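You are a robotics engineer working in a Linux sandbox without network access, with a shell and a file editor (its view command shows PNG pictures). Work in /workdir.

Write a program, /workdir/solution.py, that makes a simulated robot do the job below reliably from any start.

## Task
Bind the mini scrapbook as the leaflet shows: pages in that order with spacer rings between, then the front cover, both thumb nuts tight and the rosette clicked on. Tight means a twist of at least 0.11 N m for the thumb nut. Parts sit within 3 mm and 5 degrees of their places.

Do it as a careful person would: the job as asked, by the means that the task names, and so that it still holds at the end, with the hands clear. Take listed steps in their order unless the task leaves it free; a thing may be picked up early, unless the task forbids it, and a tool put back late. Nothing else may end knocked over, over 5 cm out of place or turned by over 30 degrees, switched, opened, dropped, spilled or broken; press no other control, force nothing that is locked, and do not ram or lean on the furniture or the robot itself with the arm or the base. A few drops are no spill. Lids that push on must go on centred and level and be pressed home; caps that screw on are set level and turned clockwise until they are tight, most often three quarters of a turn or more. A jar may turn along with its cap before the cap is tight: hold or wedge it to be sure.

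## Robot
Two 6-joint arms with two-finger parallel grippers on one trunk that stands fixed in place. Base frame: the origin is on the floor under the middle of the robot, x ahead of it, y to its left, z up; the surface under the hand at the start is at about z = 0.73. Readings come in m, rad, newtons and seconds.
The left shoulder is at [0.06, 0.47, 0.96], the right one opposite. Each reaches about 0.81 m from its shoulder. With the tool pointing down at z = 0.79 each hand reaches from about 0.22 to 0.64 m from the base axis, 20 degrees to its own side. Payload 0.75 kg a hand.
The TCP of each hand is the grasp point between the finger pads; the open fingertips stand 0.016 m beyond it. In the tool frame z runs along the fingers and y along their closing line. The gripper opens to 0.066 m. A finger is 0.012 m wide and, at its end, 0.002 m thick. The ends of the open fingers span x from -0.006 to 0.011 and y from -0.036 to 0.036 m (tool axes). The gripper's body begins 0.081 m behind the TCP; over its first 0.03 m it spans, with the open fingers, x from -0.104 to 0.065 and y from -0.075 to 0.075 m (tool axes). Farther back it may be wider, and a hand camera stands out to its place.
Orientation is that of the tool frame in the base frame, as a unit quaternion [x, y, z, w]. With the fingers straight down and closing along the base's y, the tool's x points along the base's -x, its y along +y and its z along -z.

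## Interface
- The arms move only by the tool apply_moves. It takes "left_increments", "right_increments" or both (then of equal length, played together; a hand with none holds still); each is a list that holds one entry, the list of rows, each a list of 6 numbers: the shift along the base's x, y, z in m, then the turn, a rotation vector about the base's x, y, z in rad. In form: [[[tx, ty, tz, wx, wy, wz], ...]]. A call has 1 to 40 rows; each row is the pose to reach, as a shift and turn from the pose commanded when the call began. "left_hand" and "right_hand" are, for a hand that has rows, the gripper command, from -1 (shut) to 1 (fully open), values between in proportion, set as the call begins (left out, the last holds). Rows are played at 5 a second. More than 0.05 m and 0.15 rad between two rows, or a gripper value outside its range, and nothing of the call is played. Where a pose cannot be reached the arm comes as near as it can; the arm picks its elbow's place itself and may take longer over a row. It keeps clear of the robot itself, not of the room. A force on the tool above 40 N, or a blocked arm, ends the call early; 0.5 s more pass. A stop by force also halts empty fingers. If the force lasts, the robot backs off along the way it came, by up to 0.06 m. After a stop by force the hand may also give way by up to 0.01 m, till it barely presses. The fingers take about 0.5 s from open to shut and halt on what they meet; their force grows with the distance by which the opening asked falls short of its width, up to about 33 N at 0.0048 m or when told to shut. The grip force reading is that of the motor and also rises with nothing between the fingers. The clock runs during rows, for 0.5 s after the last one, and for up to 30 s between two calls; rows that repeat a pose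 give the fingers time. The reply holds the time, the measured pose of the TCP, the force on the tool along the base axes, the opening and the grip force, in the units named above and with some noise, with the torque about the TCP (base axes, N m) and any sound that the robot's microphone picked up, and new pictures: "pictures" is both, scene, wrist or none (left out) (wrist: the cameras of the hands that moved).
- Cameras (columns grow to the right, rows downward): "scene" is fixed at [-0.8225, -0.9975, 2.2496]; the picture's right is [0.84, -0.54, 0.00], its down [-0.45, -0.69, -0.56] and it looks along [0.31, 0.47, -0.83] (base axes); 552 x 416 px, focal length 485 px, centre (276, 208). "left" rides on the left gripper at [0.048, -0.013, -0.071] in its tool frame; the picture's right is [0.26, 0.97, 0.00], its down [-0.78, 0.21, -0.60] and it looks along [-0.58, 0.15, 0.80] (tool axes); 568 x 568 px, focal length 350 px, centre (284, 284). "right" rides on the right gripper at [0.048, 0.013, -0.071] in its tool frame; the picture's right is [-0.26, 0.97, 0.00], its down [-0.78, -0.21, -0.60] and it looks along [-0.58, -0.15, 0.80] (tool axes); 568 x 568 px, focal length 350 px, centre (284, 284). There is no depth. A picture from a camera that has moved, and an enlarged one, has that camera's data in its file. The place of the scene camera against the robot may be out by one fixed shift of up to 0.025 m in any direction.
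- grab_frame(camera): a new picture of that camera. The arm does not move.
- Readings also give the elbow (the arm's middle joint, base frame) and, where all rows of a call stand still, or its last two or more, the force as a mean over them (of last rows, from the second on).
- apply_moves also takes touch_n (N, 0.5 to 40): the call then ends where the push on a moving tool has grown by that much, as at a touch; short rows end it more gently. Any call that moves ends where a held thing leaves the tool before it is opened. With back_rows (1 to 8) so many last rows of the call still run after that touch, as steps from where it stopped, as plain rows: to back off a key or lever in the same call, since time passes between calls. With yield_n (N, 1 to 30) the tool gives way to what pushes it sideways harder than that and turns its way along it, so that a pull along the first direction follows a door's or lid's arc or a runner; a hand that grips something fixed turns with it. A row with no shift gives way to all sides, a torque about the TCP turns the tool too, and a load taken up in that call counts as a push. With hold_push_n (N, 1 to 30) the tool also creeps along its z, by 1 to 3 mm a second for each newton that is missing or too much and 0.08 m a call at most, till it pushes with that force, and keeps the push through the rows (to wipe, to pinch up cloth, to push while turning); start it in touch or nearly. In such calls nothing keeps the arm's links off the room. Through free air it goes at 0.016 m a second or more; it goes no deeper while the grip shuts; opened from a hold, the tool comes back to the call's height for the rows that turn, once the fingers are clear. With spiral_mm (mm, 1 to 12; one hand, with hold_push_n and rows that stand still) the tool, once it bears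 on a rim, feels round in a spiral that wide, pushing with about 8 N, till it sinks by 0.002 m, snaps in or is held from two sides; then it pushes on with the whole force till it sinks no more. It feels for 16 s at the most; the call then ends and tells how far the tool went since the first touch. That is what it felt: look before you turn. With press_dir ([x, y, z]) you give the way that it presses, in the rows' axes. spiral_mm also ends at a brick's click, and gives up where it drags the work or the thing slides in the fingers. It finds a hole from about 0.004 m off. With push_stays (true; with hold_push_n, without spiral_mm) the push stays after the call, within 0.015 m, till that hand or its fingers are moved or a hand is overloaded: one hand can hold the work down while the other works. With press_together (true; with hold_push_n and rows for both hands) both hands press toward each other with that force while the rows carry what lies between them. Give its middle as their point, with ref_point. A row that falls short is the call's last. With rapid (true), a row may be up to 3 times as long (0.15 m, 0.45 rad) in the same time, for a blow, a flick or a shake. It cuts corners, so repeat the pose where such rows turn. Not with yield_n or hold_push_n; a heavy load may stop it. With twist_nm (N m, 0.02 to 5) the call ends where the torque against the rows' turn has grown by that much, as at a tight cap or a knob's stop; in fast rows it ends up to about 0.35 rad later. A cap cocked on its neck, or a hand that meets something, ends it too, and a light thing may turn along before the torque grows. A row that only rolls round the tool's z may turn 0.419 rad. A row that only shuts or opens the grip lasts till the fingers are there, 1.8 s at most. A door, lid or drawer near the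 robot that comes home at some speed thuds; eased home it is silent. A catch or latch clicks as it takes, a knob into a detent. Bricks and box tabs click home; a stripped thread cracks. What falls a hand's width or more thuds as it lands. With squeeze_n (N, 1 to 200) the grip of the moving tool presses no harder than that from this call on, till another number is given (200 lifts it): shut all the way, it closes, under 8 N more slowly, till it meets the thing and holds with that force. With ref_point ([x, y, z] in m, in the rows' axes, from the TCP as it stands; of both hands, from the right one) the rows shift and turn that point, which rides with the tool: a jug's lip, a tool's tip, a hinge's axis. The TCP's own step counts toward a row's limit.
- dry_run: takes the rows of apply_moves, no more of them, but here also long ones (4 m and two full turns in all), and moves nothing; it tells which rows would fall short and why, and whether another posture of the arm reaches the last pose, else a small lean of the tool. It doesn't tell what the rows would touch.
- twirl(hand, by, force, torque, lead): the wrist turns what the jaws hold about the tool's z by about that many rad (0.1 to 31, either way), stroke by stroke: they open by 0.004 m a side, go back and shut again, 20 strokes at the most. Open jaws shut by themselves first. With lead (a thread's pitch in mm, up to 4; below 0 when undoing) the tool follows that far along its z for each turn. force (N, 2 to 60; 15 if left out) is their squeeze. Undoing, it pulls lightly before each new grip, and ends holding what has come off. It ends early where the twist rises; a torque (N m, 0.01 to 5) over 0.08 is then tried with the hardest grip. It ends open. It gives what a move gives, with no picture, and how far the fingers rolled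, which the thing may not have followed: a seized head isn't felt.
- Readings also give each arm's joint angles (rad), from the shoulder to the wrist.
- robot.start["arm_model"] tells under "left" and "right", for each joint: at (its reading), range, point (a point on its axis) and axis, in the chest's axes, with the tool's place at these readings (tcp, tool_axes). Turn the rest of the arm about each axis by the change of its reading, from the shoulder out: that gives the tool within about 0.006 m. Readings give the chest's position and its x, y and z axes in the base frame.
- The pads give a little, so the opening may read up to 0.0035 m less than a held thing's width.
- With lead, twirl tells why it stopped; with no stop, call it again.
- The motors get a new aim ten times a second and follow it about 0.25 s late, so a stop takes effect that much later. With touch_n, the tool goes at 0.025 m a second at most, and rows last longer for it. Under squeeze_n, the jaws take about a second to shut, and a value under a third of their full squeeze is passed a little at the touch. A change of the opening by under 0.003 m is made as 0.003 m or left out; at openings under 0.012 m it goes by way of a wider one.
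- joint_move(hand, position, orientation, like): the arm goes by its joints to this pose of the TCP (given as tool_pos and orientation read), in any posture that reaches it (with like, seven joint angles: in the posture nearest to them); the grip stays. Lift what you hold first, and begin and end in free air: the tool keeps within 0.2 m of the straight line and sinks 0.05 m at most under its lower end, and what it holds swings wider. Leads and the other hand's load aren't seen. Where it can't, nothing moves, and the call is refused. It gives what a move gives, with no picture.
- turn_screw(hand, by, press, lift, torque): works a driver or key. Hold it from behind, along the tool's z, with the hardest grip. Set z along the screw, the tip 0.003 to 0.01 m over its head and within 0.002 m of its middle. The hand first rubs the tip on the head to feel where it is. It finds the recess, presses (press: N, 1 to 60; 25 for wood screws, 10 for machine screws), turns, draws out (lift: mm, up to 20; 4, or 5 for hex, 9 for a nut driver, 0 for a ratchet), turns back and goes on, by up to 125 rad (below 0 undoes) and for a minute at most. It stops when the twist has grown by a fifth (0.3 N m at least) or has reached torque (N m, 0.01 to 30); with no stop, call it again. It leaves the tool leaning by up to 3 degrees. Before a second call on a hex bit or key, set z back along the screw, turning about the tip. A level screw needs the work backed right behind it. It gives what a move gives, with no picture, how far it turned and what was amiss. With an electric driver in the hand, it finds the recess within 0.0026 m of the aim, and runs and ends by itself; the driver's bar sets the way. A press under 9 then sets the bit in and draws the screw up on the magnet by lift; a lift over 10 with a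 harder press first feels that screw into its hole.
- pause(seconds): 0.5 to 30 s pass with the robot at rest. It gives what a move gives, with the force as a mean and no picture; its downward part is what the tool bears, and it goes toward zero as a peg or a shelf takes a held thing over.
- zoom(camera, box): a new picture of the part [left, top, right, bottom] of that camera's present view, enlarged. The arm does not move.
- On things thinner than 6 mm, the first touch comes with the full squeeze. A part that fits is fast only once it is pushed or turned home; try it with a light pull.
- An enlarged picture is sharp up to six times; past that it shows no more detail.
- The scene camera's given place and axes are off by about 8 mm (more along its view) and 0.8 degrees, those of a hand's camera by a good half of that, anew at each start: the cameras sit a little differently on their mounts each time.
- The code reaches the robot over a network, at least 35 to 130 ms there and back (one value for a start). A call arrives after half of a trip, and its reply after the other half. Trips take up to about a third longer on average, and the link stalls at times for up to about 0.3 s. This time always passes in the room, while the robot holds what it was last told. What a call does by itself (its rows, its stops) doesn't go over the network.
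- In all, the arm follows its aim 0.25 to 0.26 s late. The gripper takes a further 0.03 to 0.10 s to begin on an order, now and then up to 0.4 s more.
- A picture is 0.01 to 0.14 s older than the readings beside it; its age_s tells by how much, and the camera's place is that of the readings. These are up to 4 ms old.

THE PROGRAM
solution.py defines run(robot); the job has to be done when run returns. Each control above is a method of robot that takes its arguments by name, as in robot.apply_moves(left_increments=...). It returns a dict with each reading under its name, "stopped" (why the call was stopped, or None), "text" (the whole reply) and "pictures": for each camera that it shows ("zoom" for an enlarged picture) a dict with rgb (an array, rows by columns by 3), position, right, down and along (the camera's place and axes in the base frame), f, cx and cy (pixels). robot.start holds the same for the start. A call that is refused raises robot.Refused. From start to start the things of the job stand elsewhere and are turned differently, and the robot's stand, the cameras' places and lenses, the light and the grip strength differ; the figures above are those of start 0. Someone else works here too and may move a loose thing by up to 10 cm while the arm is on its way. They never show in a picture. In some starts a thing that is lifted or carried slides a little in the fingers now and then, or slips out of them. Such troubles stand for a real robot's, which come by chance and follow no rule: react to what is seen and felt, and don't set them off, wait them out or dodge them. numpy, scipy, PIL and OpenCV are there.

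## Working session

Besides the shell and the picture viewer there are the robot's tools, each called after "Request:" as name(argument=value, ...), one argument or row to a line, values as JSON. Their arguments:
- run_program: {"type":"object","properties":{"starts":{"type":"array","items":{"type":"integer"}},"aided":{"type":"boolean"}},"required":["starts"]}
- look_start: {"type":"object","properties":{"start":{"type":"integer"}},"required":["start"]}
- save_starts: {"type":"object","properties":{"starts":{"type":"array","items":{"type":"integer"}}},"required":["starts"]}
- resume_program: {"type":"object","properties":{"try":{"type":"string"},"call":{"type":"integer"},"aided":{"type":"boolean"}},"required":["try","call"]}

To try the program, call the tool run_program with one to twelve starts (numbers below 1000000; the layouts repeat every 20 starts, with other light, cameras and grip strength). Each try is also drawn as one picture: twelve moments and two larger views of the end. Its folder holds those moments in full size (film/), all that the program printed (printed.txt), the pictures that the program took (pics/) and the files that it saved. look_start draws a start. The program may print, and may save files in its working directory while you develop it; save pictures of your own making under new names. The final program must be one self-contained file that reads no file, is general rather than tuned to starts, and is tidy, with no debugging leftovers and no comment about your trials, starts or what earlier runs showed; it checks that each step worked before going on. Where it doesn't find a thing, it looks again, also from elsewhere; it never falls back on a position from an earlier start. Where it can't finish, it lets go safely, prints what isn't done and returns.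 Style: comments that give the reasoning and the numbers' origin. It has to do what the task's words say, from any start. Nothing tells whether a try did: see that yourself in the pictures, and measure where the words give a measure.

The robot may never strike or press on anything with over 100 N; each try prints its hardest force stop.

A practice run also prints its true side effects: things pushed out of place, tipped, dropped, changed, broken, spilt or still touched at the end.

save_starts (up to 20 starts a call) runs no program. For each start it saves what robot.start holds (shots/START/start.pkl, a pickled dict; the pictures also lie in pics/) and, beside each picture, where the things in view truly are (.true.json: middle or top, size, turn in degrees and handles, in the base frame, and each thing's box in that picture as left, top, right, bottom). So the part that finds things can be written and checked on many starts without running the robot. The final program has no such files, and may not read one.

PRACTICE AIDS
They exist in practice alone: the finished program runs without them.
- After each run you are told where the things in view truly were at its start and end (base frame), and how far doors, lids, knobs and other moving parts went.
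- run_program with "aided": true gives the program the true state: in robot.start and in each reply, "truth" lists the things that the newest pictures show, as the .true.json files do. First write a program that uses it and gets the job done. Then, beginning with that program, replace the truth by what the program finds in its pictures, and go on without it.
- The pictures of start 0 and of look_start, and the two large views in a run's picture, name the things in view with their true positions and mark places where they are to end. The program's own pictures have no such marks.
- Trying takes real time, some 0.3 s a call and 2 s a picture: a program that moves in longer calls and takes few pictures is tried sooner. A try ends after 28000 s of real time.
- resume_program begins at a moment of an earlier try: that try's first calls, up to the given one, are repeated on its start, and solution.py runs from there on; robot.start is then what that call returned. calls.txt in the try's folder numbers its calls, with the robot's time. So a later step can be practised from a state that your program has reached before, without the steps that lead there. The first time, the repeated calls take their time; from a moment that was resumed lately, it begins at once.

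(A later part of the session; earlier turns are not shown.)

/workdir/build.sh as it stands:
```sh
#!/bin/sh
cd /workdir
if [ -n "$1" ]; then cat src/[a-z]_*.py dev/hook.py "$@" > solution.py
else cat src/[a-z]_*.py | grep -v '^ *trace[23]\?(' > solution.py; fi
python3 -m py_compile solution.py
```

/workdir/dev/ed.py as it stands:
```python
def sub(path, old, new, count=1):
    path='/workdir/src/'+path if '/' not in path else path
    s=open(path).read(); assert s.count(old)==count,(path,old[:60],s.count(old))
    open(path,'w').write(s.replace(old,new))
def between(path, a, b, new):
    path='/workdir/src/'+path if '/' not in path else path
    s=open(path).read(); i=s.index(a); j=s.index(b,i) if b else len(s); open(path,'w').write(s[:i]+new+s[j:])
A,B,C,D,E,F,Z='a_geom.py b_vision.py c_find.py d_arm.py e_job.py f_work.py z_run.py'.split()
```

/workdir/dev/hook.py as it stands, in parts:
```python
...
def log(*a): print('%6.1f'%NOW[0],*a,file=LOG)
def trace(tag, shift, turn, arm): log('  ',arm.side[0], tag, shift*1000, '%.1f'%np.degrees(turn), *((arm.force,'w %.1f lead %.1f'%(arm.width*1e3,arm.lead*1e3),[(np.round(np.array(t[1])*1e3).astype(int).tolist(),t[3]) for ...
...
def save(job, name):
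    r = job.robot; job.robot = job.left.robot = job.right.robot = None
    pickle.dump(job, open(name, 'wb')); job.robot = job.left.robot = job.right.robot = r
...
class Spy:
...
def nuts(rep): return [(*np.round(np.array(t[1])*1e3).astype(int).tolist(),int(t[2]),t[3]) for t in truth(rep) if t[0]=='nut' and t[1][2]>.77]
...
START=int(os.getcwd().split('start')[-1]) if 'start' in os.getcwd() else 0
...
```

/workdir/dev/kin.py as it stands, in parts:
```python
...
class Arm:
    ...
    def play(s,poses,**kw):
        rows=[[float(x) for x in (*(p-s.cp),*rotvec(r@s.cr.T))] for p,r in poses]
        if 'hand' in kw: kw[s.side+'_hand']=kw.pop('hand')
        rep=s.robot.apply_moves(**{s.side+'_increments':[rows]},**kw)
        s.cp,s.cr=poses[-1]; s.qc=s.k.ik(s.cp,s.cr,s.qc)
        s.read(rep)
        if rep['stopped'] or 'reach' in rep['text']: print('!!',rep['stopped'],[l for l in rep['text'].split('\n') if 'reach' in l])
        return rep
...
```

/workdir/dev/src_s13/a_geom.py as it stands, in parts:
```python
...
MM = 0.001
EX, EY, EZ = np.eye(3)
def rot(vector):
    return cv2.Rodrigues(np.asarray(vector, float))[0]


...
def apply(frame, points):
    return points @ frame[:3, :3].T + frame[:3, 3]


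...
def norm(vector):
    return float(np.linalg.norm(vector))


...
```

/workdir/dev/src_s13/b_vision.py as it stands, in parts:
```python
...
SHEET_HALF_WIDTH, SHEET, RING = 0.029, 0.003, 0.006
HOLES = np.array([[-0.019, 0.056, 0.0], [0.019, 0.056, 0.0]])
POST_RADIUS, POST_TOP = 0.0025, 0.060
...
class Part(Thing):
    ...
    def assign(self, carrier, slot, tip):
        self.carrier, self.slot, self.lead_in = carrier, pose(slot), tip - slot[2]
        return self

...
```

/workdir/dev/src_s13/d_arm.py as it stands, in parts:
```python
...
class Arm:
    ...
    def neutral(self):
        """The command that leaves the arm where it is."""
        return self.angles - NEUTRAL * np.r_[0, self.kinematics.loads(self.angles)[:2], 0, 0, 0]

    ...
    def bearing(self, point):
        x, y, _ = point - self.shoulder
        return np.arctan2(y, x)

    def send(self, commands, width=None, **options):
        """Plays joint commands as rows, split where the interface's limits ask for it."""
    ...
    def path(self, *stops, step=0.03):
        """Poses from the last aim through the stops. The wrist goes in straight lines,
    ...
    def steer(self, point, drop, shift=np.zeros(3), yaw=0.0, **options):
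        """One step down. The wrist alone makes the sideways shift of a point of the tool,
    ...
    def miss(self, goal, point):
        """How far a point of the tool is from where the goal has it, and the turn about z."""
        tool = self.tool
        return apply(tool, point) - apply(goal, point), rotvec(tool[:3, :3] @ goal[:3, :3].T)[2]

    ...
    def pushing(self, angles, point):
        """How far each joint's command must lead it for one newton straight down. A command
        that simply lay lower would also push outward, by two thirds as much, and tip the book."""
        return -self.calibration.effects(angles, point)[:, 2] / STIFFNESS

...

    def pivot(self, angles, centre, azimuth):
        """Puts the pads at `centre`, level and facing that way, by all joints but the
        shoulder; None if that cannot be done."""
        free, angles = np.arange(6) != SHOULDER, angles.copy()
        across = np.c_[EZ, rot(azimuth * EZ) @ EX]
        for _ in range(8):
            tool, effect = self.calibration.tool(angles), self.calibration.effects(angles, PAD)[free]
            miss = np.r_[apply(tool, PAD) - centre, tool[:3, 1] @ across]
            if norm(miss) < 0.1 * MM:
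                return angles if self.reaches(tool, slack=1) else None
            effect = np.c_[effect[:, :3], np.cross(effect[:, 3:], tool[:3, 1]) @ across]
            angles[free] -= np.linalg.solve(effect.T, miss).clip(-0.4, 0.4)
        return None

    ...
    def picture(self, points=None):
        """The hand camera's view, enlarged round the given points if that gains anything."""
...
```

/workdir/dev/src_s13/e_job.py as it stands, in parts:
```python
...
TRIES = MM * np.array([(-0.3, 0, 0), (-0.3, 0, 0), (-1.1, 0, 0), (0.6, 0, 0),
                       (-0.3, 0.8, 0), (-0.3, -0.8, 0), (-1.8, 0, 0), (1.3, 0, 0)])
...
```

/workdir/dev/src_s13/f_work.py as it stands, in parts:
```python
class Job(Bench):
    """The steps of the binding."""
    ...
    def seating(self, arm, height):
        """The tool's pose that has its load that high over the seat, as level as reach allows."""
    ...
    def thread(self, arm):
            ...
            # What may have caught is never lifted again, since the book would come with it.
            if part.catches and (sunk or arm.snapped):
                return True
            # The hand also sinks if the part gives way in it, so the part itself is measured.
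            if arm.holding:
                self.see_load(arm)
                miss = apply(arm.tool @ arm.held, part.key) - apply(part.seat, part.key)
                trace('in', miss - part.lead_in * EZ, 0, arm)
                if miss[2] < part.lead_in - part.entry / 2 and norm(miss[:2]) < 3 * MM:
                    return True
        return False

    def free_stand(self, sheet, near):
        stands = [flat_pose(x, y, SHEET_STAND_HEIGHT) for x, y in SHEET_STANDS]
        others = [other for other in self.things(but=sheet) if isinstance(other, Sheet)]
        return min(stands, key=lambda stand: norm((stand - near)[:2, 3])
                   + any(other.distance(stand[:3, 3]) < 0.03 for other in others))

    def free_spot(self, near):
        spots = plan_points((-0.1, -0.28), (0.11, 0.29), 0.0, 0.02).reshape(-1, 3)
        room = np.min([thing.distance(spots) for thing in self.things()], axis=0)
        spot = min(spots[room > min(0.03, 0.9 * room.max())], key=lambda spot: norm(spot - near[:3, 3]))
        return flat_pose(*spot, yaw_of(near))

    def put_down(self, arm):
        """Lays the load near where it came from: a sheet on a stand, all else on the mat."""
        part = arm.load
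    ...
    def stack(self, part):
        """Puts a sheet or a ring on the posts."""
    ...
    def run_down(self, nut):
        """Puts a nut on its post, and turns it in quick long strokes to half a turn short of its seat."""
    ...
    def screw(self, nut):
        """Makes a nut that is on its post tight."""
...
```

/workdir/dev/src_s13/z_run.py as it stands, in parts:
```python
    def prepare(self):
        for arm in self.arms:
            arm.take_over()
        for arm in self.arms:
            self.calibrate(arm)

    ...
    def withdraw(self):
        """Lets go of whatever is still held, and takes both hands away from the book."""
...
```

View /workdir/dev/o.png

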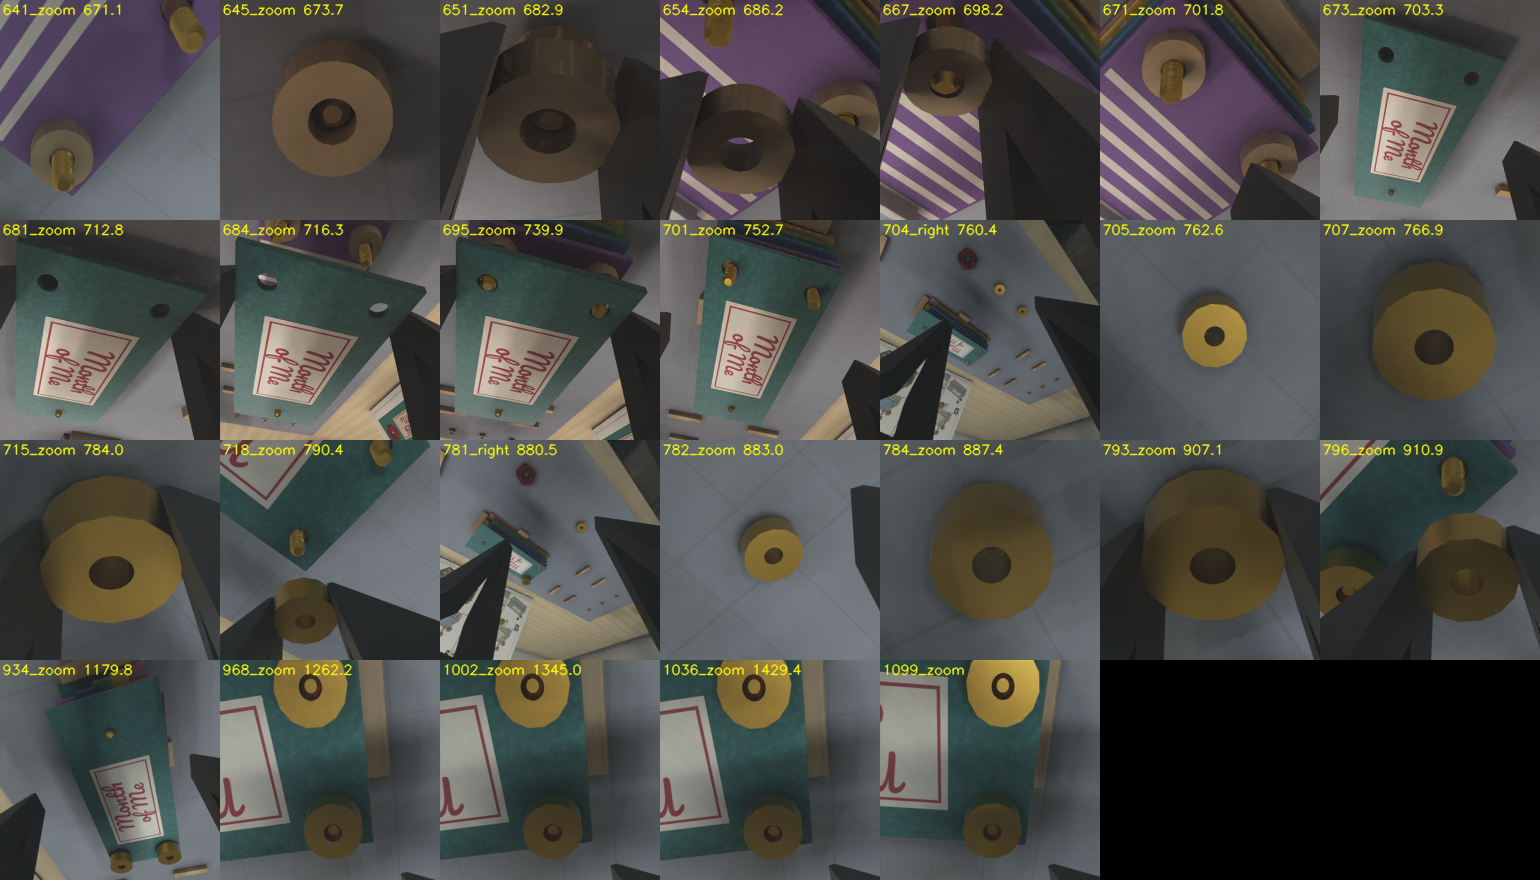

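```bash
cd /workdir && md5sum solution.py && ls dev/x*.py | tr '\n' ' ' && grep -l "run_down\|screw" dev/x*.py && cat dev/x13.py; grep -h "turn \|torque grew\|> tighten\|< tighten" runs/043_start281/log.txt | tail -32 | cut -c1-150
```

```text
a2d8dfca1d021a22ad1bb76fa433b117  solution.py
dev/x1.py dev/x10.py dev/x11.py dev/x12.py dev/x13.py dev/x14.py dev/x15.py dev/x16.py dev/x17.py dev/x18.py dev/x19.py dev/x2.py dev/x20.py dev/x3.py dev/x4.py dev/x5.py dev/x6.py dev/x7.py dev/x8.py dev/x9.py dev/x10.py
dev/x11.py
dev/x12.py
dev/x13.py
dev/x7.py
dev/x8.py
dev/x9.py
_t=Job.tighten
def tighten(self,arm,nut):
    r=_t(self,arm,nut)
    for twist in (.13,.11,.09):
        for k in range(6):
            ph=(k/6-.5)*FLAT
            self.stroke(arm,nut,1,ph,twist_nm=twist)
            log('SCAN',twist,'%.0f'%np.degrees(ph),'stop' if 'torque grew' in arm.heard else '-','%.2f'%arm.twist,'w %.1f'%(arm.width*1e3),nuts(arm.reply))
    return True
Job.tighten=tighten
def run(robot):
    robot=Spy(robot,3000); job=Job(robot); k=-1
    try:
        job.prepare()
        cover=job.sheets[-1]; job.stack(cover.assign(job.back,SHEET*EZ,POST_TOP))
        for nut,hole in zip(job.nuts,HOLES[::-1]): job.screw(nut.assign(job.back,hole+.051*EZ,POST_TOP))
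    except Exception: log(traceback.format_exc()); print(traceback.format_exc()[-200:])
    job.withdraw(); save(job,'job.pkl')
 837.4 turn -0.1 -0.6 z-1.4 az -15 lean 6 w 15.7 g 33 tw -0.04 e [  5 -11  13 -19  -8  26] [(447, -20, 804, -135, 0), (409, -20, 805, -129, 0)]
 842.1 turn -0.0 -0.2 z-1.1 az -15 lean 6 w 15.7 g 33 tw -0.04 e [  2 -11  11 -11  -5  20] [(447, -20, 804, -135, 0), (409, -19, 805, 97, 0)]
 846.7 turn 0.7 0.2 z-0.1 az -15 lean 7 w 15.7 g 33 tw -0.04 e [  3 -10  13 -11  -6  19] [(448, -20, 804, -135, 0), (410, -19, 804, -38, 0)]
 850.9 turn -1.4 0.0 z0.4 az 8 lean 3 w 16.8 g 33 tw -0.06 e [  2  -7   9 -12  -7  17] [(447, -19, 804, -135, 0), (409, -19, 804, -130, 0)]
 978.3 > tighten right thumb nut
 984.3 turn -1.6 -0.2 z0.5 az 8 lean 5 w 15.7 g 33 tw -0.04 e [  6  -9  18  -5 -10  15] [(447, -19, 804, 164, 0), (409, -20, 804, -130, 0)]
 991.4 turn -1.5 -0.4 z-1.6 az 14 lean 5 w 16.5 g 33 tw 0.04 e [  7 -15  22  -7 -13  21] [(447, -20, 804, 94, 0), (409, -20, 804, -130, 0)]
 998.8 turn -2.4 -0.4 z-4.8 az 19 lean 4 w 15.7 g 33 tw -0.01 e [  5 -19  20  -4 -13  19] [(446, -20, 805, 40, 0), (408, -20, 805, -130, 0)]
1005.6 turn 2.6 -2.8 z-3.8 az 24 lean 5 w 27.7 g 0 tw -0.00 e [ 11 -33  15  -3 -10  18] [(446, -20, 804, 40, 0), (408, -20, 804, -130, 0)]
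1009.5 TEXT stopped in row 5 (right hand): the torque grew by the amount asked; the commanded pose is now the measured one
1010.3 turn -1.0 1.3 z-4.8 az 91 lean 5 w 16.5 g 33 tw 0.09 e [  1 -16  -8  -2   5   8] [(446, -19, 804, 34, 0), (408, -20, 804, -129, 0)]
1013.8 turn 0.4 2.9 z-2.0 az 47 lean 4 w 27.4 g 0 tw 0.01 e [  2 -30  -3   2  -5   0] [(446, -19, 804, 34, 0), (408, -19, 804, -129, 0)]
1017.0 turn 0.4 2.9 z-0.5 az 47 lean 4 w 27.4 g 0 tw 0.01 e [  3 -29  -9  -3   0   3] [(446, -19, 804, 34, 0), (408, -19, 804, -129, 0)]
1021.0 TEXT stopped in row 6 (right hand): the torque grew by the amount asked; the commanded pose is now the measured one
1021.9 turn -1.5 0.7 z-2.3 az 54 lean 4 w 15.7 g 33 tw 0.01 e [  0 -17  -4   0  -1   5] [(446, -19, 804, 32, 0), (408, -20, 804, -130, 0)]
1025.6 TEXT stopped in row 6 (right hand): the torque grew by the amount asked; the commanded pose is now the measured one
1026.4 turn -1.6 0.6 z-2.3 az 54 lean 4 w 15.7 g 33 tw 0.05 e [  1 -20   2  -1  -5   3] [(446, -19, 804, 32, 0), (408, -20, 804, -130, 0)]
1030.6 TEXT stopped in row 6 (right hand): the torque grew by the amount asked; the commanded pose is now the measured one
1031.5 turn -2.9 -0.2 z-0.2 az 49 lean 3 w 15.7 g 33 tw -0.01 e [  1 -17  -1  -1  -5   6] [(447, -20, 805, 27, 0), (409, -20, 805, -130, 0)]
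1031.5 < tighten True
1042.5 > tighten right thumb nut
1049.0 turn 1.5 -1.0 z-1.5 az 10 lean 4 w 27.7 g 0 tw -0.01 e [  3 -15 -10  -1   4   5] [(447, -20, 804, 27, 0), (409, -20, 804, -130, 0)]
1056.0 turn -1.9 -0.2 z-2.1 az 10 lean 3 w 15.7 g 33 tw 0.02 e [ 2 -9  5 -7 -1 11] [(446, -19, 804, 27, 0), (408, -20, 804, 167, 0)]
1062.8 turn -0.1 -0.2 z0.9 az 16 lean 4 w 16.5 g 33 tw 0.01 e [ 1 -4  4  1  0  7] [(447, -19, 804, 27, 0), (409, -20, 804, 96, 0)]
1070.3 TEXT stopped in row 14 (right hand): the torque grew by the amount asked; the commanded pose is now the measured one
1071.2 turn 0.1 -0.1 z1.4 az 28 lean 3 w 15.7 g 32 tw 0.09 e [  1 -14  -6  -5  -2  13] [(446, -19, 804, 27, 0), (408, -20, 804, 50, 0)]
1075.6 turn 0.6 0.2 z1.1 az 45 lean 3 w 16.0 g 33 tw 0.14 e [ 1 -2  2 -1 -1 13] [(446, -19, 804, 27, 0), (408, -20, 804, 28, 0)]
1079.9 TEXT stopped in row 6 (right hand): the torque grew by the amount asked; the commanded pose is now the measured one
1080.8 turn -0.1 -0.6 z-2.2 az 46 lean 3 w 15.7 g 34 tw 0.01 e [  0 -15  -6   0   0   3] [(447, -20, 804, 27, 0), (409, -20, 804, 24, 0)]
1084.9 TEXT stopped in row 6 (right hand): the torque grew by the amount asked; the commanded pose is now the measured one
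1085.8 turn -0.1 -0.3 z-1.8 az 46 lean 3 w 15.7 g 33 tw 0.03 e [  0 -15  -6   0   0   5] [(447, -19, 804, 27, 0), (409, -19, 804, 24, 0)]
1085.8 < tighten True
```

```bash
cd /workdir && python3 - <<'EOF'
import sys; sys.path.insert(0,'dev')
from ed import *
sub(D,"    def pivot(self, angles, centre, azimuth):",'''    def prod(self, point, shift, force):
        """Eases off, shifts a point of the tool sideways, and bears down with it again.
        The wrist keeps its last command, so that small shifts add up against its play."""
        self.send([np.r_[self.neutral[:3], self.command[3:]]])
        self.steer(point, 0, shift)
        eased = self.command
        self.send([eased + force * self.pushing(self.angles, point)] * 2)
        self.send([eased])
        self.goal = self.angles

    def pivot(self, angles, centre, azimuth):''')
sub(D,'''        self.send([np.r_[self.neutral[:3], self.command[3:]]])
        self.steer(point, 0, shift)
        eased = self.command
        self.send([eased + force * self.pushing(self.angles, point)] * 2)
        self.send([eased])
''','''        self.send([np.r_[self.neutral[:3], self.command[3:]]])
        self.steer(point, 0, shift)
        eased = self.command
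        if self.send([eased + force * self.pushing(self.angles, point)] * 2):
            self.send([np.r_[self.neutral[:3], eased[3:]]])
''')
sub(F,'''                if miss[2] < part.lead_in - part.entry / 2 and norm(miss[:2]) < 3 * MM:
                    return True
        return False
''','''                if miss[2] < part.lead_in - part.entry / 2 and norm(miss[:2]) < 3 * MM:
                    return True
                if part.catches and self.coax(arm):
                    return True
        return False

    def coax(self, arm):
        """Slides the load about on its pin's tip until it drops in. Lifting it for a new try
        is the last resort, since the hand dips as it sets off and the part may catch just then."""
        part = arm.load
        goal, key = self.seating(arm, part.lead_in - part.entry), apply(arm.held, part.key)
        for offset in TRIES:
            arm.prod(key, rot(arm.bearing(goal[:3, 3]) * EZ) @ offset - arm.miss(goal, key)[0], 6.5)
            trace('prod', *arm.miss(goal, key), arm)
            if arm.snapped or arm.miss(goal, key)[0][2] < part.entry / 3:
                return True
        return False
''')
EOF
cat > dev/x21.py <<'EOF'
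def run(robot):
    robot=Spy(robot,4000); job=Job(robot)
    try:
        job.prepare()
        cover=job.sheets[-1]; job.stack(cover.assign(job.back,SHEET*EZ,POST_TOP))
        first=TRIES[0].copy(); cx=Job.coax
        def coax(self,arm):
            TRIES[0]=first; r=cx(self,arm); arm.picture(); log('COAX',r,nuts(robot.r.grab_frame(camera=arm.side))); print('coax',r); return r
        Job.coax=coax
        for k,(nut,hole) in enumerate(zip(job.nuts,HOLES[::-1])):
            a=(START%4*2+k*3+START%2)*np.pi/4
            TRIES[0]=2.0*MM*np.array([np.cos(a),np.sin(a),0]); log('OFFSET',TRIES[0]*1e3)
            job.run_down(nut.assign(job.back,hole+.051*EZ,POST_TOP))
        TRIES[0]=first
        for nut in job.nuts: job.screw(nut)
        print('tight')
    except Exception: log(traceback.format_exc()); print(traceback.format_exc()[-200:])
    job.withdraw(); save(job,'job.pkl')
EOF
./build.sh dev/x21.py
```

```text
(no output)
```

Request:
run_program(
  starts=[1006,1008,1009,1003,448,456],
  aided=true,
)

```text
start 1006: the program ran to its end; ended at 587 s after 357 calls; force stops 0; side effects: none; picture: runs/054_start1006/film.png
truly, at the start (base frame, m): photo page middle [0.483, -0.27, 0.759], turned -90.0 degrees; spacer ring middle [0.383, 0.25, 0.757], turned -90.0 degrees; spacer ring middle [0.383, -0.39, 0.757], turned -90.0 degrees; photo page middle [0.583, 0.12, 0.759], turned -90.0 degrees; spacer ring middle [0.433, 0.25, 0.757], turned -90.0 degrees; spacer ring middle [0.433, -0.39, 0.757], turned -90.0 degrees; photo page middle [0.383, -0.27, 0.759], turned -90.0 degrees; spacer ring middle [0.483, -0.39, 0.757], turned -90.0 degrees; photo page middle [0.383, 0.12, 0.759], turned -90.0 degrees; spacer ring middle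 [0.533, -0.39, 0.757], turned -90.0 degrees; photo page middle [0.583, -0.27, 0.759], turned -90.0 degrees; spacer ring middle [0.583, 0.25, 0.757], turned -90.0 degrees; spacer ring middle [0.583, -0.39, 0.757], turned -90.0 degrees; front cover middle [0.483, 0.12, 0.758], turned -90.0 degrees; thumb nut middle [0.391, 0.008, 0.753], turned 1.0 degrees; thumb nut middle [0.408, -0.065, 0.753], turned 90.0 degrees
truly, at the end (base frame, m): photo page middle [0.483, -0.27, 0.759], turned -90.0 degrees; spacer ring middle [0.383, -0.39, 0.757], turned -90.0 degrees; photo page middle [0.583, 0.12, 0.759], turned -90.0 degrees; spacer ring middle [0.433, -0.39, 0.757], turned -90.0 degrees; photo page middle [0.383, -0.27, 0.759], turned -90.0 degrees; spacer ring middle [0.483, -0.39, 0.757], turned -90.0 degrees; photo page middle [0.383, 0.12, 0.759], turned -90.0 degrees; spacer ring middle [0.533, -0.39, 0.757], turned -90.0 degrees; photo page middle [0.583, -0.27, 0.759], turned -90.0 degrees; spacer ring middle [0.583, -0.39, 0.757], turned -90.0 degrees; front cover middle [0.527, -0.076, 0.754], turned -90.0 degrees; thumb nut middle [0.508, -0.02, 0.804], turned -14.0 degrees; thumb nut middle [0.546, -0.02, 0.804], turned 50.0 degrees; binding board middle [0.483, -0.07, 0.744], turned -90.0 degrees; back cover middle [0.527, -0.076, 0.778], turned -90.0 degrees
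coax True
tight

start 1008: the program ran to its end; ended at 402 s after 269 calls; force stops 0; side effects: none; picture: runs/054_start1008/film.png
truly, at the start (base frame, m): photo page middle [0.383, -0.27, 0.759], turned -90.0 degrees; spacer ring middle [0.283, 0.25, 0.757], turned -90.0 degrees; spacer ring middle [0.283, -0.39, 0.757], turned -90.0 degrees; photo page middle [0.483, 0.12, 0.759], turned -90.0 degrees; spacer ring middle [0.333, 0.25, 0.757], turned -90.0 degrees; spacer ring middle [0.333, -0.39, 0.757], turned -90.0 degrees; photo page middle [0.283, -0.27, 0.759], turned -90.0 degrees; spacer ring middle [0.383, 0.25, 0.757], turned -90.0 degrees; spacer ring middle [0.383, -0.39, 0.757], turned -90.0 degrees; photo page middle [0.283, 0.12, 0.759], turned -90.0 degrees; spacer ring middle [0.433, -0.39, 0.757], turned -90.0 degrees; photo page middle [0.483, -0.27, 0.759], turned -90.0 degrees; spacer ring middle [0.483, -0.39, 0.757], turned -90.0 degrees; front cover middle [0.383, 0.12, 0.758], turned -90.0 degrees; thumb nut middle [0.308, -0.005, 0.753], turned 90.0 degrees; thumb nut middle [0.308, -0.065, 0.753], turned 90.0 degrees
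truly, at the end (base frame, m): photo page middle [0.383, -0.27, 0.759], turned -90.0 degrees; spacer ring middle [0.283, -0.39, 0.757], turned -90.0 degrees; photo page middle [0.483, 0.12, 0.759], turned -90.0 degrees; spacer ring middle [0.333, -0.39, 0.757], turned -90.0 degrees; photo page middle [0.283, -0.27, 0.759], turned -90.0 degrees; spacer ring middle [0.383, -0.39, 0.757], turned -90.0 degrees; photo page middle [0.283, 0.12, 0.759], turned -90.0 degrees; spacer ring middle [0.433, -0.39, 0.757], turned -90.0 degrees; photo page middle [0.483, -0.27, 0.759], turned -90.0 degrees; spacer ring middle [0.483, -0.39, 0.757], turned -90.0 degrees; front cover middle [0.428, -0.075, 0.754], turned -91.0 degrees; thumb nut middle [0.448, -0.019, 0.804], turned 77.0 degrees; thumb nut middle [0.41, -0.019, 0.804], turned 80.0 degrees; binding board middle [0.383, -0.07, 0.744], turned -90.0 degrees; back cover middle [0.428, -0.075, 0.778], turned -91.0 degrees; pink baby t-shirt middle [0.61, -0.616, 0.752], its own corners (two of the hem, then the upper outer ends) [[0.657, -0.643, 0.732], [0.597, -0.673, 0.732], [0.562, -0.645, 0.731], [0.688, -0.549, 0.731]], the middle of its top edge [0.581, -0.623, 0.76], 28% lying open
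coax True
coax True
tight

start 1009: the program ran to its end; ended at 519 s after 318 calls; force stops 0; side effects: none; picture: runs/054_start1009/film.png
truly, at the start (base frame, m): photo page middle [0.483, -0.27, 0.759], turned -90.0 degrees; spacer ring middle [0.383, 0.25, 0.757], turned -90.0 degrees; spacer ring middle [0.383, -0.39, 0.757], turned -90.0 degrees; photo page middle [0.583, 0.12, 0.759], turned -90.0 degrees; spacer ring middle [0.433, 0.25, 0.757], turned -90.0 degrees; spacer ring middle [0.433, -0.39, 0.757], turned -90.0 degrees; photo page middle [0.383, -0.27, 0.759], turned -90.0 degrees; spacer ring middle [0.483, -0.39, 0.757], turned -90.0 degrees; photo page middle [0.383, 0.12, 0.759], turned -90.0 degrees; spacer ring middle [0.533, 0.25, 0.757], turned -90.0 degrees; spacer ring middle [0.533, -0.39, 0.757], turned -90.0 degrees; photo page middle [0.583, -0.27, 0.759], turned -90.0 degrees; spacer ring middle [0.583, 0.25, 0.757], turned -90.0 degrees; spacer ring middle [0.583, -0.39, 0.757], turned -90.0 degrees; front cover middle [0.483, 0.12, 0.758], turned -90.0 degrees; thumb nut middle [0.408, -0.005, 0.753], turned 90.0 degrees
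truly, at the end (base frame, m): photo page middle [0.483, -0.27, 0.759], turned -90.0 degrees; spacer ring middle [0.383, -0.39, 0.757], turned -90.0 degrees; photo page middle [0.583, 0.12, 0.759], turned -90.0 degrees; spacer ring middle [0.433, -0.39, 0.757], turned -90.0 degrees; photo page middle [0.383, -0.27, 0.759], turned -90.0 degrees; spacer ring middle [0.483, -0.39, 0.757], turned -90.0 degrees; photo page middle [0.383, 0.12, 0.759], turned -90.0 degrees; spacer ring middle [0.533, -0.39, 0.757], turned -90.0 degrees; photo page middle [0.583, -0.27, 0.759], turned -90.0 degrees; spacer ring middle [0.583, -0.39, 0.757], turned -90.0 degrees; front cover middle [0.527, -0.075, 0.754], turned -90.0 degrees; thumb nut middle [0.546, -0.019, 0.804], turned 84.0 degrees; thumb nut middle [0.508, -0.02, 0.804], turned 162.0 degrees; binding board middle [0.483, -0.07, 0.744], turned -90.0 degrees; back cover middle [0.527, -0.075, 0.778], turned -89.0 degrees
coax True
tight

start 1003: the program ran to its end; ended at 433 s after 276 calls; force stops 0; side effects: none; picture: runs/054_start1003/film.png
truly, at the start (base frame, m): photo page middle [0.383, -0.22, 0.759], turned -90.0 degrees; spacer ring middle [0.283, 0.3, 0.757], turned -90.0 degrees; spacer ring middle [0.283, -0.34, 0.757], turned -90.0 degrees; photo page middle [0.483, 0.17, 0.759], turned -90.0 degrees; spacer ring middle [0.333, 0.3, 0.757], turned -90.0 degrees; spacer ring middle [0.333, -0.34, 0.757], turned -90.0 degrees; photo page middle [0.283, -0.22, 0.759], turned -90.0 degrees; spacer ring middle [0.383, 0.3, 0.757], turned -90.0 degrees; spacer ring middle [0.383, -0.34, 0.757], turned -90.0 degrees; photo page middle [0.283, 0.17, 0.759], turned -90.0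 degrees; spacer ring middle [0.433, -0.34, 0.757], turned -90.0 degrees; photo page middle [0.483, -0.22, 0.759], turned -90.0 degrees; spacer ring middle [0.483, -0.34, 0.757], turned -90.0 degrees; front cover middle [0.383, 0.17, 0.758], turned -90.0 degrees; thumb nut middle [0.308, 0.045, 0.753], turned 90.0 degrees; thumb nut middle [0.308, -0.015, 0.753], turned 90.0 degrees
truly, at the end (base frame, m): photo page middle [0.383, -0.219, 0.759], turned -90.0 degrees; spacer ring middle [0.283, -0.34, 0.757], turned -90.0 degrees; photo page middle [0.483, 0.171, 0.759], turned -90.0 degrees; spacer ring middle [0.333, -0.34, 0.757], turned -90.0 degrees; photo page middle [0.283, -0.219, 0.759], turned -90.0 degrees; spacer ring middle [0.383, -0.34, 0.757], turned -90.0 degrees; photo page middle [0.283, 0.171, 0.759], turned -90.0 degrees; spacer ring middle [0.433, -0.34, 0.757], turned -90.0 degrees; photo page middle [0.483, -0.219, 0.759], turned -90.0 degrees; spacer ring middle [0.483, -0.34, 0.757], turned -90.0 degrees; front cover middle [0.428, -0.025, 0.754], turned -91.0 degrees; thumb nut middle [0.448, 0.031, 0.804], turned 105.0 degrees; thumb nut middle [0.41, 0.031, 0.804], turned 102.0 degrees; snap rosette middle [0.308, -0.082, 0.757], turned 90.0 degrees; pink baby t-shirt middle [0.61, -0.566, 0.752], its own corners (two of the hem, then the upper outer ends) [[0.657, -0.593, 0.732], [0.597, -0.623, 0.732], [0.562, -0.595, 0.731], [0.688, -0.499, 0.731]], the middle of its top edge [0.581, -0.573, 0.76], 28% lying open; binding board middle [0.383, -0.02, 0.744], turned -90.0 degrees
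coax True
tight

start 448: the program ran to its end; ended at 403 s after 267 calls; force stops 0; side effects: none; picture: runs/054_start448/film.png
truly, at the start (base frame, m): photo page middle [0.383, -0.27, 0.759], turned -90.0 degrees; photo page middle [0.483, 0.12, 0.759], turned -90.0 degrees; photo page middle [0.283, -0.27, 0.759], turned -90.0 degrees; spacer ring middle [0.383, 0.25, 0.757], turned -90.0 degrees; spacer ring middle [0.383, -0.39, 0.757], turned -90.0 degrees; photo page middle [0.283, 0.12, 0.759], turned -90.0 degrees; spacer ring middle [0.433, 0.25, 0.757], turned -90.0 degrees; spacer ring middle [0.433, -0.39, 0.757], turned -90.0 degrees; photo page middle [0.483, -0.27, 0.759], turned -90.0 degrees; spacer ring middle [0.483, -0.39, 0.757], turned -90.0 degrees; front cover middle [0.383, 0.12, 0.758], turned -90.0 degrees; thumb nut middle [0.308, -0.005, 0.753], turned 90.0 degrees; thumb nut middle [0.308, -0.065, 0.753], turned 90.0 degrees; snap rosette middle [0.308, -0.132, 0.757], turned 90.0 degrees; back cover middle [0.428, -0.075, 0.778], turned -90.0 degrees; binding board middle [0.383, -0.07, 0.744], turned -90.0 degrees
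truly, at the end (base frame, m): photo page middle [0.383, -0.27, 0.759], turned -90.0 degrees; spacer ring middle [0.283, -0.39, 0.757], turned -90.0 degrees; photo page middle [0.483, 0.12, 0.759], turned -90.0 degrees; spacer ring middle [0.333, -0.39, 0.757], turned -90.0 degrees; photo page middle [0.283, -0.27, 0.759], turned -90.0 degrees; spacer ring middle [0.383, -0.39, 0.757], turned -90.0 degrees; photo page middle [0.283, 0.12, 0.759], turned -90.0 degrees; spacer ring middle [0.433, -0.39, 0.757], turned -90.0 degrees; photo page middle [0.483, -0.27, 0.759], turned -90.0 degrees; spacer ring middle [0.483, -0.39, 0.757], turned -90.0 degrees; front cover middle [0.428, -0.075, 0.754], turned -91.0 degrees; thumb nut middle [0.41, -0.019, 0.804], turned 82.0 degrees; thumb nut middle [0.448, -0.02, 0.804], turned 74.0 degrees; binding board middle [0.383, -0.07, 0.744], turned -90.0 degrees; back cover middle [0.428, -0.075, 0.778], turned -91.0 degrees; pink baby t-shirt middle [0.61, -0.616, 0.752], its own corners (two of the hem, then the upper outer ends) [[0.657, -0.643, 0.732], [0.597, -0.673, 0.732], [0.562, -0.645, 0.731], [0.688, -0.549, 0.731]], the middle of its top edge [0.581, -0.623, 0.76], 28% lying open
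coax True
tight

start 456: the program ran to its end; ended at 566 s after 350 calls; force stops 0; side effects: none; picture: runs/054_start456/film.png
truly, at the start (base frame, m): photo page middle [0.483, -0.27, 0.759], turned -90.0 degrees; spacer ring middle [0.383, 0.25, 0.757], turned -90.0 degrees; spacer ring middle [0.383, -0.39, 0.757], turned -90.0 degrees; photo page middle [0.583, 0.12, 0.759], turned -90.0 degrees; spacer ring middle [0.433, 0.25, 0.757], turned -90.0 degrees; spacer ring middle [0.433, -0.39, 0.757], turned -90.0 degrees; photo page middle [0.383, -0.27, 0.759], turned -90.0 degrees; spacer ring middle [0.483, -0.39, 0.757], turned -90.0 degrees; photo page middle [0.383, 0.12, 0.759], turned -90.0 degrees; spacer ring middle [0.533, -0.39, 0.757], turned -90.0 degrees; photo page middle [0.583, -0.27, 0.759], turned -90.0 degrees; spacer ring middle [0.583, 0.25, 0.757], turned -90.0 degrees; spacer ring middle [0.583, -0.39, 0.757], turned -90.0 degrees; front cover middle [0.483, 0.12, 0.758], turned -90.0 degrees; thumb nut middle [0.408, -0.005, 0.753], turned 90.0 degrees; thumb nut middle [0.408, -0.065, 0.753], turned 90.0 degrees
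truly, at the end (base frame, m): photo page middle [0.483, -0.27, 0.759], turned -90.0 degrees; spacer ring middle [0.383, -0.39, 0.757], turned -90.0 degrees; photo page middle [0.583, 0.12, 0.759], turned -90.0 degrees; spacer ring middle [0.433, -0.39, 0.757], turned -90.0 degrees; photo page middle [0.383, -0.27, 0.759], turned -90.0 degrees; spacer ring middle [0.483, -0.39, 0.757], turned -90.0 degrees; photo page middle [0.383, 0.12, 0.759], turned -90.0 degrees; spacer ring middle [0.533, -0.39, 0.757], turned -90.0 degrees; photo page middle [0.583, -0.27, 0.759], turned -90.0 degrees; spacer ring middle [0.583, -0.39, 0.757], turned -90.0 degrees; front cover middle [0.528, -0.075, 0.754], turned -91.0 degrees; thumb nut middle [0.548, -0.02, 0.804], turned 82.0 degrees; thumb nut middle [0.51, -0.019, 0.804], turned 88.0 degrees; binding board middle [0.483, -0.07, 0.744], turned -90.0 degrees; back cover middle [0.528, -0.075, 0.778], turned -91.0 degrees
coax True
tight
```

```bash
cd /workdir && for f in runs/054_*/log.txt; do echo == $f; grep -E "OFFSET| [rl] in | prod |COAX" $f | cut -c1-95; done; echo; grep -E "turn |torque grew|> tighten|< tighten|> run_down" runs/054_start1008/log.txt | cut -c1-140 | awk '/run_down/{n=0} /tighten/{n=99} {n++} n<5||n>14'
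```

```text
== runs/054_start1003/log.txt
  80.3    l in [-0.4 -0.2 -5.2] 0.0 [ 2.2 -2.2  3.9] w 57.4 lead -4.2 []
  96.4 OFFSET [ 1.4 -1.4  0. ]
 208.8 OFFSET [0. 2. 0.]
 241.7    l in [ 2.5  0.7 -0.8] 0.0 [ 2.6 -3.5 10.5] w 16.1 lead 1.1 []
 245.4    l prod [1.8 0.7 2.6] 0.2 [-1.5  2.4  1.8] w 16.1 lead -9.8 []
 249.0    l prod [0.2 1.5 2.6] 0.4 [ 0.7 -0.7  4.4] w 16.1 lead -9.6 []
 252.8    l prod [-0.6  2.5  3. ] 0.6 [-4.   4.6  2.2] w 15.9 lead -9.2 []
 256.3    l prod [-1.3  1.8 -1.2] 0.5 [ 2.5 -3.   0.9] w 15.9 lead -12.2 []
 256.3 COAX True [(446, 33, 805, -96, 2), (408, 33, 810, 103, 2)]
== runs/054_start1006/log.txt
  78.3    l in [-0.8  0.1 -6.2] 0.0 [-7.2  5.4  3.5] w 57.4 lead -7.5 []
 103.2 OFFSET [-2.  0.  0.]
 130.9    r in [-0.7 -2.2 -0. ] 0.0 [-5.6 -4.9  5.1] w 16.8 lead -6.8 []
 134.6    r prod [-3.8 -2.7 -1.3] 0.2 [-10.2  -9.6   1.4] w 16.0 lead -12.9 []
 134.6 COAX True [(544, -20, 810, 74, 25)]
 313.9 OFFSET [ 1.4 -1.4  0. ]
== runs/054_start1008/log.txt
  78.6    l in [-0.6  0.1 -5.1] 0.0 [-1.1  0.4  4.2] w 57.3 lead -3.8 []
  92.2 OFFSET [2. 0. 0.]
 120.3    r in [1.8 1.6 0. ] 0.0 [ 5.6  8.4 11.4] w 16.1 lead 0.3 []
 124.2    r prod [-1.9 -2.4  0.1] -0.7 [-5.3 -7.5 -1.2] w 15.8 lead -14.1 []
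 124.2 COAX True [(446, -20, 811, 77, 1)]
 211.8 OFFSET [-1.4  1.4  0. ]
 236.2    r in [-2.1 -0.7 -0.1] 0.0 [1.8 1.5 6.8] w 15.8 lead -3.8 []
 239.9    r prod [-0.1 -0.6 -1.2] 0.1 [ -7.9 -10.6   0.6] w 15.8 lead -10.5 []
 239.9 COAX True [(446, -19, 805, -98, 0), (408, -20, 809, 81, 0)]
== runs/054_start1009/log.txt
  82.2    l in [-0.6  0.5 -4.7] 0.0 [-11.2   7.9   2.8] w 57.4 lead -8.6 []
  98.1 OFFSET [-1.4  1.4  0. ]
 281.4 OFFSET [-0. -2.  0.]
 305.1    r in [4.2 0.5 1.2] 0.0 [2.3 2.7 6.2] w 15.8 lead -1.9 []
 308.7    r prod [ 0.7 -1.   4.2] -0.0 [-6.2 -5.1  1.1] w 15.8 lead -11.5 []
 312.2    r prod [-0.9 -0.  -0.5] -0.1 [-4.8 -5.   3. ] w 15.8 lead -12.3 []
 312.2 COAX True [(507, -19, 809, 163, 1)]
== runs/054_start448/log.txt
  77.7    l in [-0.6  0.1 -4.8] 0.0 [ 2.7 -2.1  3.7] w 57.5 lead -5.4 []
  90.1 OFFSET [2. 0. 0.]
 204.8 OFFSET [-1.4  1.4  0. ]
 230.7    r in [-1.3  1.   0.1] 0.0 [-1.7 -2.6  6.8] w 16.0 lead -0.9 []
 234.4    r prod [-1.  -0.7 -1. ] 0.5 [-11.2 -13.4  -0.7] w 16.0 lead -10.4 []
 234.4 COAX True [(407, -19, 809, 84, 1)]
== runs/054_start456/log.txt
  80.5    l in [-0.8 -0.6 -1.6] 0.0 [-0.4  2.2  3.4] w 57.6 lead -7.6 []
  90.2    l in [-0.2 -0.1 -4.9] 0.0 [ 2.9 -2.1  3.5] w 57.6 lead -6.0 []
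 109.7 OFFSET [2. 0. 0.]
 293.1 OFFSET [-1.4  1.4  0. ]
 316.4    r in [-1.8  1.  -0.1] 0.0 [ 5.4  6.1 13.1] w 16.9 lead 0.7 []
 319.9    r prod [-3.1 -1.1 -0.8] 1.5 [4.7 5.7 1.6] w 16.6 lead -11.3 []
 319.9 COAX True [(506, -20, 809, 88, 2)]

  92.2 > run_down thumb nut
 137.0 turn 0.6 -1.5 z-0.2 az -7 lean 11 w 15.8 g 25 tw -0.03 e [ 6 -4  4 -5  9 17] [(446, -19, 809, -30, 0)]
 141.3 turn 0.3 -1.5 z0.4 az -7 lean 11 w 17.0 g 25 tw -0.01 e [ 7 -5  9 -7  2 17] [(446, -19, 809, -147, 1)]
 145.6 turn -0.3 -1.5 z-2.1 az -7 lean 11 w 15.8 g 25 tw -0.01 e [ 7 -7  6 -7  4 16] [(446, -19, 808, 105, 0)]
 192.6 turn 0.2 -0.3 z0.2 az -8 lean 12 w 17.0 g 25 tw 0.04 e [ 7 -5  5 -1 -6  8] [(447, -18, 805, -56, 0)]
 196.9 turn -0.2 -1.1 z-1.7 az -8 lean 12 w 15.8 g 25 tw 0.00 e [ 6 -3 -5  2  9  6] [(447, -19, 805, -166, 0)]
 201.4 turn 1.1 -0.1 z0.1 az -7 lean 12 w 17.0 g 25 tw -0.01 e [ 9 -5  4 -3 -3 16] [(447, -18, 805, 77, 0)]
 205.7 turn 0.8 -0.1 z-0.7 az -8 lean 12 w 15.8 g 25 tw 0.03 e [ 8 -7  6 -1 -4 12] [(447, -18, 804, -30, 0)]
 210.6 turn 0.6 -0.6 z1.7 az 15 lean 8 w 15.8 g 25 tw 0.03 e [ 6 -6 11  3 -3  9] [(446, -19, 804, -98, 0)]
 211.8 > run_down thumb nut
 252.6 turn -0.5 -0.9 z-1.8 az -16 lean 5 w 16.7 g 25 tw -0.03 e [ 3 -9  6 -4  7 15] [(445, -19, 806, -98, 1), (407, -19, 809, -53, 1)]
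 257.2 turn -0.3 -0.5 z-2.0 az -16 lean 5 w 16.7 g 25 tw -0.04 e [  4 -11   9  -7   6  17] [(445, -19, 805, -98, 0), (407, -19, 808, 172, 0)
 262.0 turn -1.3 -0.7 z-1.1 az -16 lean 5 w 17.0 g 25 tw 0.02 e [  2 -12  11  -6  -1  11] [(445, -19, 805, -97, 1), (407, -19, 808, 32, 1)]
 313.6 turn -1.3 -0.3 z-1.8 az -16 lean 6 w 15.8 g 25 tw 0.03 e [  2 -15  13  -7  -4  14] [(444, -19, 806, -98, 2), (406, -19, 805, -39, 2)]
 317.7 turn 0.6 -0.4 z-1.3 az 7 lean 3 w 17.0 g 25 tw -0.03 e [  3 -15  12  -2   1  12] [(446, -19, 804, -98, 0), (408, -19, 804, -131, 0)]
 326.7 > tighten right thumb nut
 331.7 turn 0.2 0.4 z-1.6 az 7 lean 7 w 15.8 g 25 tw 0.00 e [ 6 -6  2 -2 10  9] [(445, -19, 804, -152, 0), (407, -19, 804, -131, 0)]
 339.1 turn 0.5 0.3 z0.7 az 13 lean 6 w 16.7 g 26 tw 0.01 e [ 7 -7 11 -2  1  8] [(445, -19, 804, 137, 0), (407, -19, 804, -131, 0)]
 346.2 TEXT stopped in row 14 (right hand): the torque grew by the amount asked; the commanded pose is now the measured one
 347.0 turn 0.2 0.4 z-0.9 az 25 lean 5 w 15.8 g 25 tw -0.05 e [  1 -17  -3  -1  -3   1] [(446, -19, 804, 92, 0), (408, -19, 804, -131, 0)]
 350.9 TEXT stopped in row 6 (right hand): the torque grew by the amount asked; the commanded pose is now the measured one
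 351.8 turn -0.7 -0.0 z-1.0 az 51 lean 5 w 16.1 g 25 tw -0.02 e [  0 -15  -7   2  -1   1] [(446, -19, 804, 78, 0), (408, -19, 804, -132, 0)]
 355.0 TEXT stopped in row 6 (right hand): the torque grew by the amount asked; the commanded pose is now the measured one
 355.8 turn -0.9 -1.5 z-2.0 az 53 lean 5 w 15.8 g 26 tw 0.05 e [  0 -13 -10   0   1   0] [(447, -20, 804, 77, 0), (409, -19, 805, -133, 0)]
 359.2 TEXT stopped in row 6 (right hand): the torque grew by the amount asked; the commanded pose is now the measured one
 360.0 turn -1.7 -0.5 z-2.0 az 54 lean 4 w 16.1 g 25 tw -0.01 e [  1 -16  -3  -2  -6   3] [(446, -19, 805, 78, 0), (408, -20, 805, -132, 0)]
 360.0 < tighten True
 370.5 > tighten right thumb nut
 375.5 turn -1.9 -0.3 z0.2 az 10 lean 4 w 15.8 g 26 tw -0.00 e [-1 -2 -9 -1 13  3] [(445, -19, 805, 79, 1), (407, -19, 804, 166, 1)]
 381.4 turn -1.0 0.1 z0.9 az 16 lean 3 w 16.7 g 25 tw 0.12 e [ 0 -5  2 -3  4 10] [(445, -19, 805, 79, 1), (407, -19, 804, 97, 1)]
 385.8 turn 0.7 -0.6 z0.6 az 39 lean 3 w 17.0 g 25 tw 0.13 e [ 2 -7  5 -4  6 16] [(446, -19, 804, 78, 0), (408, -19, 804, 81, 0)]
 389.1 TEXT stopped in row 5 (right hand): the torque grew by the amount asked; the commanded pose is now the measured one
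 389.9 turn -0.0 -1.1 z0.3 az 55 lean 3 w 16.1 g 25 tw -0.01 e [  1 -16  -4  -1  -3   1] [(448, -19, 804, 77, 0), (410, -19, 804, 80, 0)]
 392.9 TEXT stopped in row 5 (right hand): the torque grew by the amount asked; the commanded pose is now the measured one
 393.7 turn 1.2 -1.1 z0.2 az 55 lean 3 w 16.1 g 25 tw -0.05 e [  0 -14  -8   0   1   5] [(448, -19, 804, 77, 0), (410, -18, 804, 80, 1)]
 393.7 < tighten True
```

```bash
cd /workdir && grep -n joint_move runs/053_start1008/calls.txt | tr '\n' ';'; echo; grep joint_move runs/053_start1004/calls.txt | tr '\n' ';'; echo; awk 'NR>1{d=$2-p} {p=$2} $1>=664 && $1<=726 || $1>=872 && $1<=1034 {printf "%s%.1f ", ($4=="apply_moves"?"":"["$4"]"), d}' runs/053_start1008/calls.txt; python3 - <<'EOF'
import cv2,numpy as np
ims=[cv2.imread(f'/workdir/runs/053_start1008/pics/{n}_zoom.png') for n in (934,968,1002,1036,1099)]
print([i.shape for i in ims])
o=[cv2.resize(ims[0][-190:,230:500],(540,380))]+[cv2.resize(i[int(i.shape[0]*.58):int(i.shape[0]*.98),int(i.shape[1]*.32):int(i.shape[1]*.72)],(380,380)) for i in ims[1:]]
o=np.hstack(o); cv2.imwrite('/workdir/dev/o.png',(255*(o/255)**.6).astype(np.uint8))
EOF
```

```text
1:1 0.8 s joint_move;2:2 1.6 s joint_move;
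1 0.8 s joint_move;2 1.6 s joint_move;861 969.4 s joint_move;868 981.2 s joint_move;871 985.2 s joint_move;888 1016.6 s joint_move;893 1025.2 s joint_move;896 1029.5 s joint_move;899 1033.5 s joint_move;
2.2 [zoom]0.1 0.9 0.8 0.8 1.0 0.9 0.9 0.7 0.8 0.8 0.8 1.2 2.0 1.1 1.4 1.0 1.2 0.8 0.8 1.9 2.3 2.0 2.4 2.0 2.2 2.1 2.2 2.0 2.2 2.0 2.2 2.1 2.4 2.0 2.2 2.0 2.1 2.6 2.8 2.3 2.2 2.0 2.3 2.0 2.2 2.2 2.3 2.0 2.2 2.0 2.2 2.0 2.4 2.0 2.2 2.0 2.2 2.0 2.0 1.2 2.6 [grab_frame]0.1 1.2 2.0 [zoom]0.1 2.8 1.4 1.0 1.2 1.0 0.8 1.4 3.8 2.2 5.4 2.4 5.9 2.2 5.4 1.0 2.8 1.0 1.4 1.4 1.0 1.5 3.4 2.2 4.0 2.4 4.2 2.2 6.3 1.0 1.2 1.4 [zoom]0.1 2.6 1.0 1.4 1.4 1.0 1.4 6.6 2.2 3.4 2.3 5.7 2.3 5.4 1.0 2.8 1.4 1.0 1.3 0.8 0.8 0.8 1.4 4.6 2.2 5.0 2.2 3.4 2.2 5.8 1.0 1.2 1.4 [zoom]0.1 2.5 1.0 1.4 1.4 1.0 0.8 1.4 5.0 2.2 5.0 2.2 5.4 2.4 5.8 1.0 2.8 1.1 1.4 1.4 0.9 0.8 1.4 5.8 2.2 4.6 2.2 4.2 2.2 3.4 1.0 1.3 1.3 [zoom]0.1 2.5 1.1 1.6 1.4 1.0 1.4 4.2 2.3 5.6 2.2 4.6 2.4 4.6 1.0 2.8 1.1 1.4 1.2 1.0 0.9 1.4 4.6 2.3 4.5 2.3 5.5 2.2 4.8 2.2 5.0 2.3 4.2 2.3 4.4 2.3 4.7 2.3 3.8 2.2 4.6 2.2 4.6 1.0 2.6 1.0 1.4 1.6 0.8 0.8 1.6 4.6 2.4 5.8 2.2 4.2 2.2 4.2 1.0 1.2 1.4 [zoom]0.1 1.2 [(568, 568, 3), (568, 568, 3), (568, 568, 3), (568, 568, 3), (568, 568, 3)]
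```

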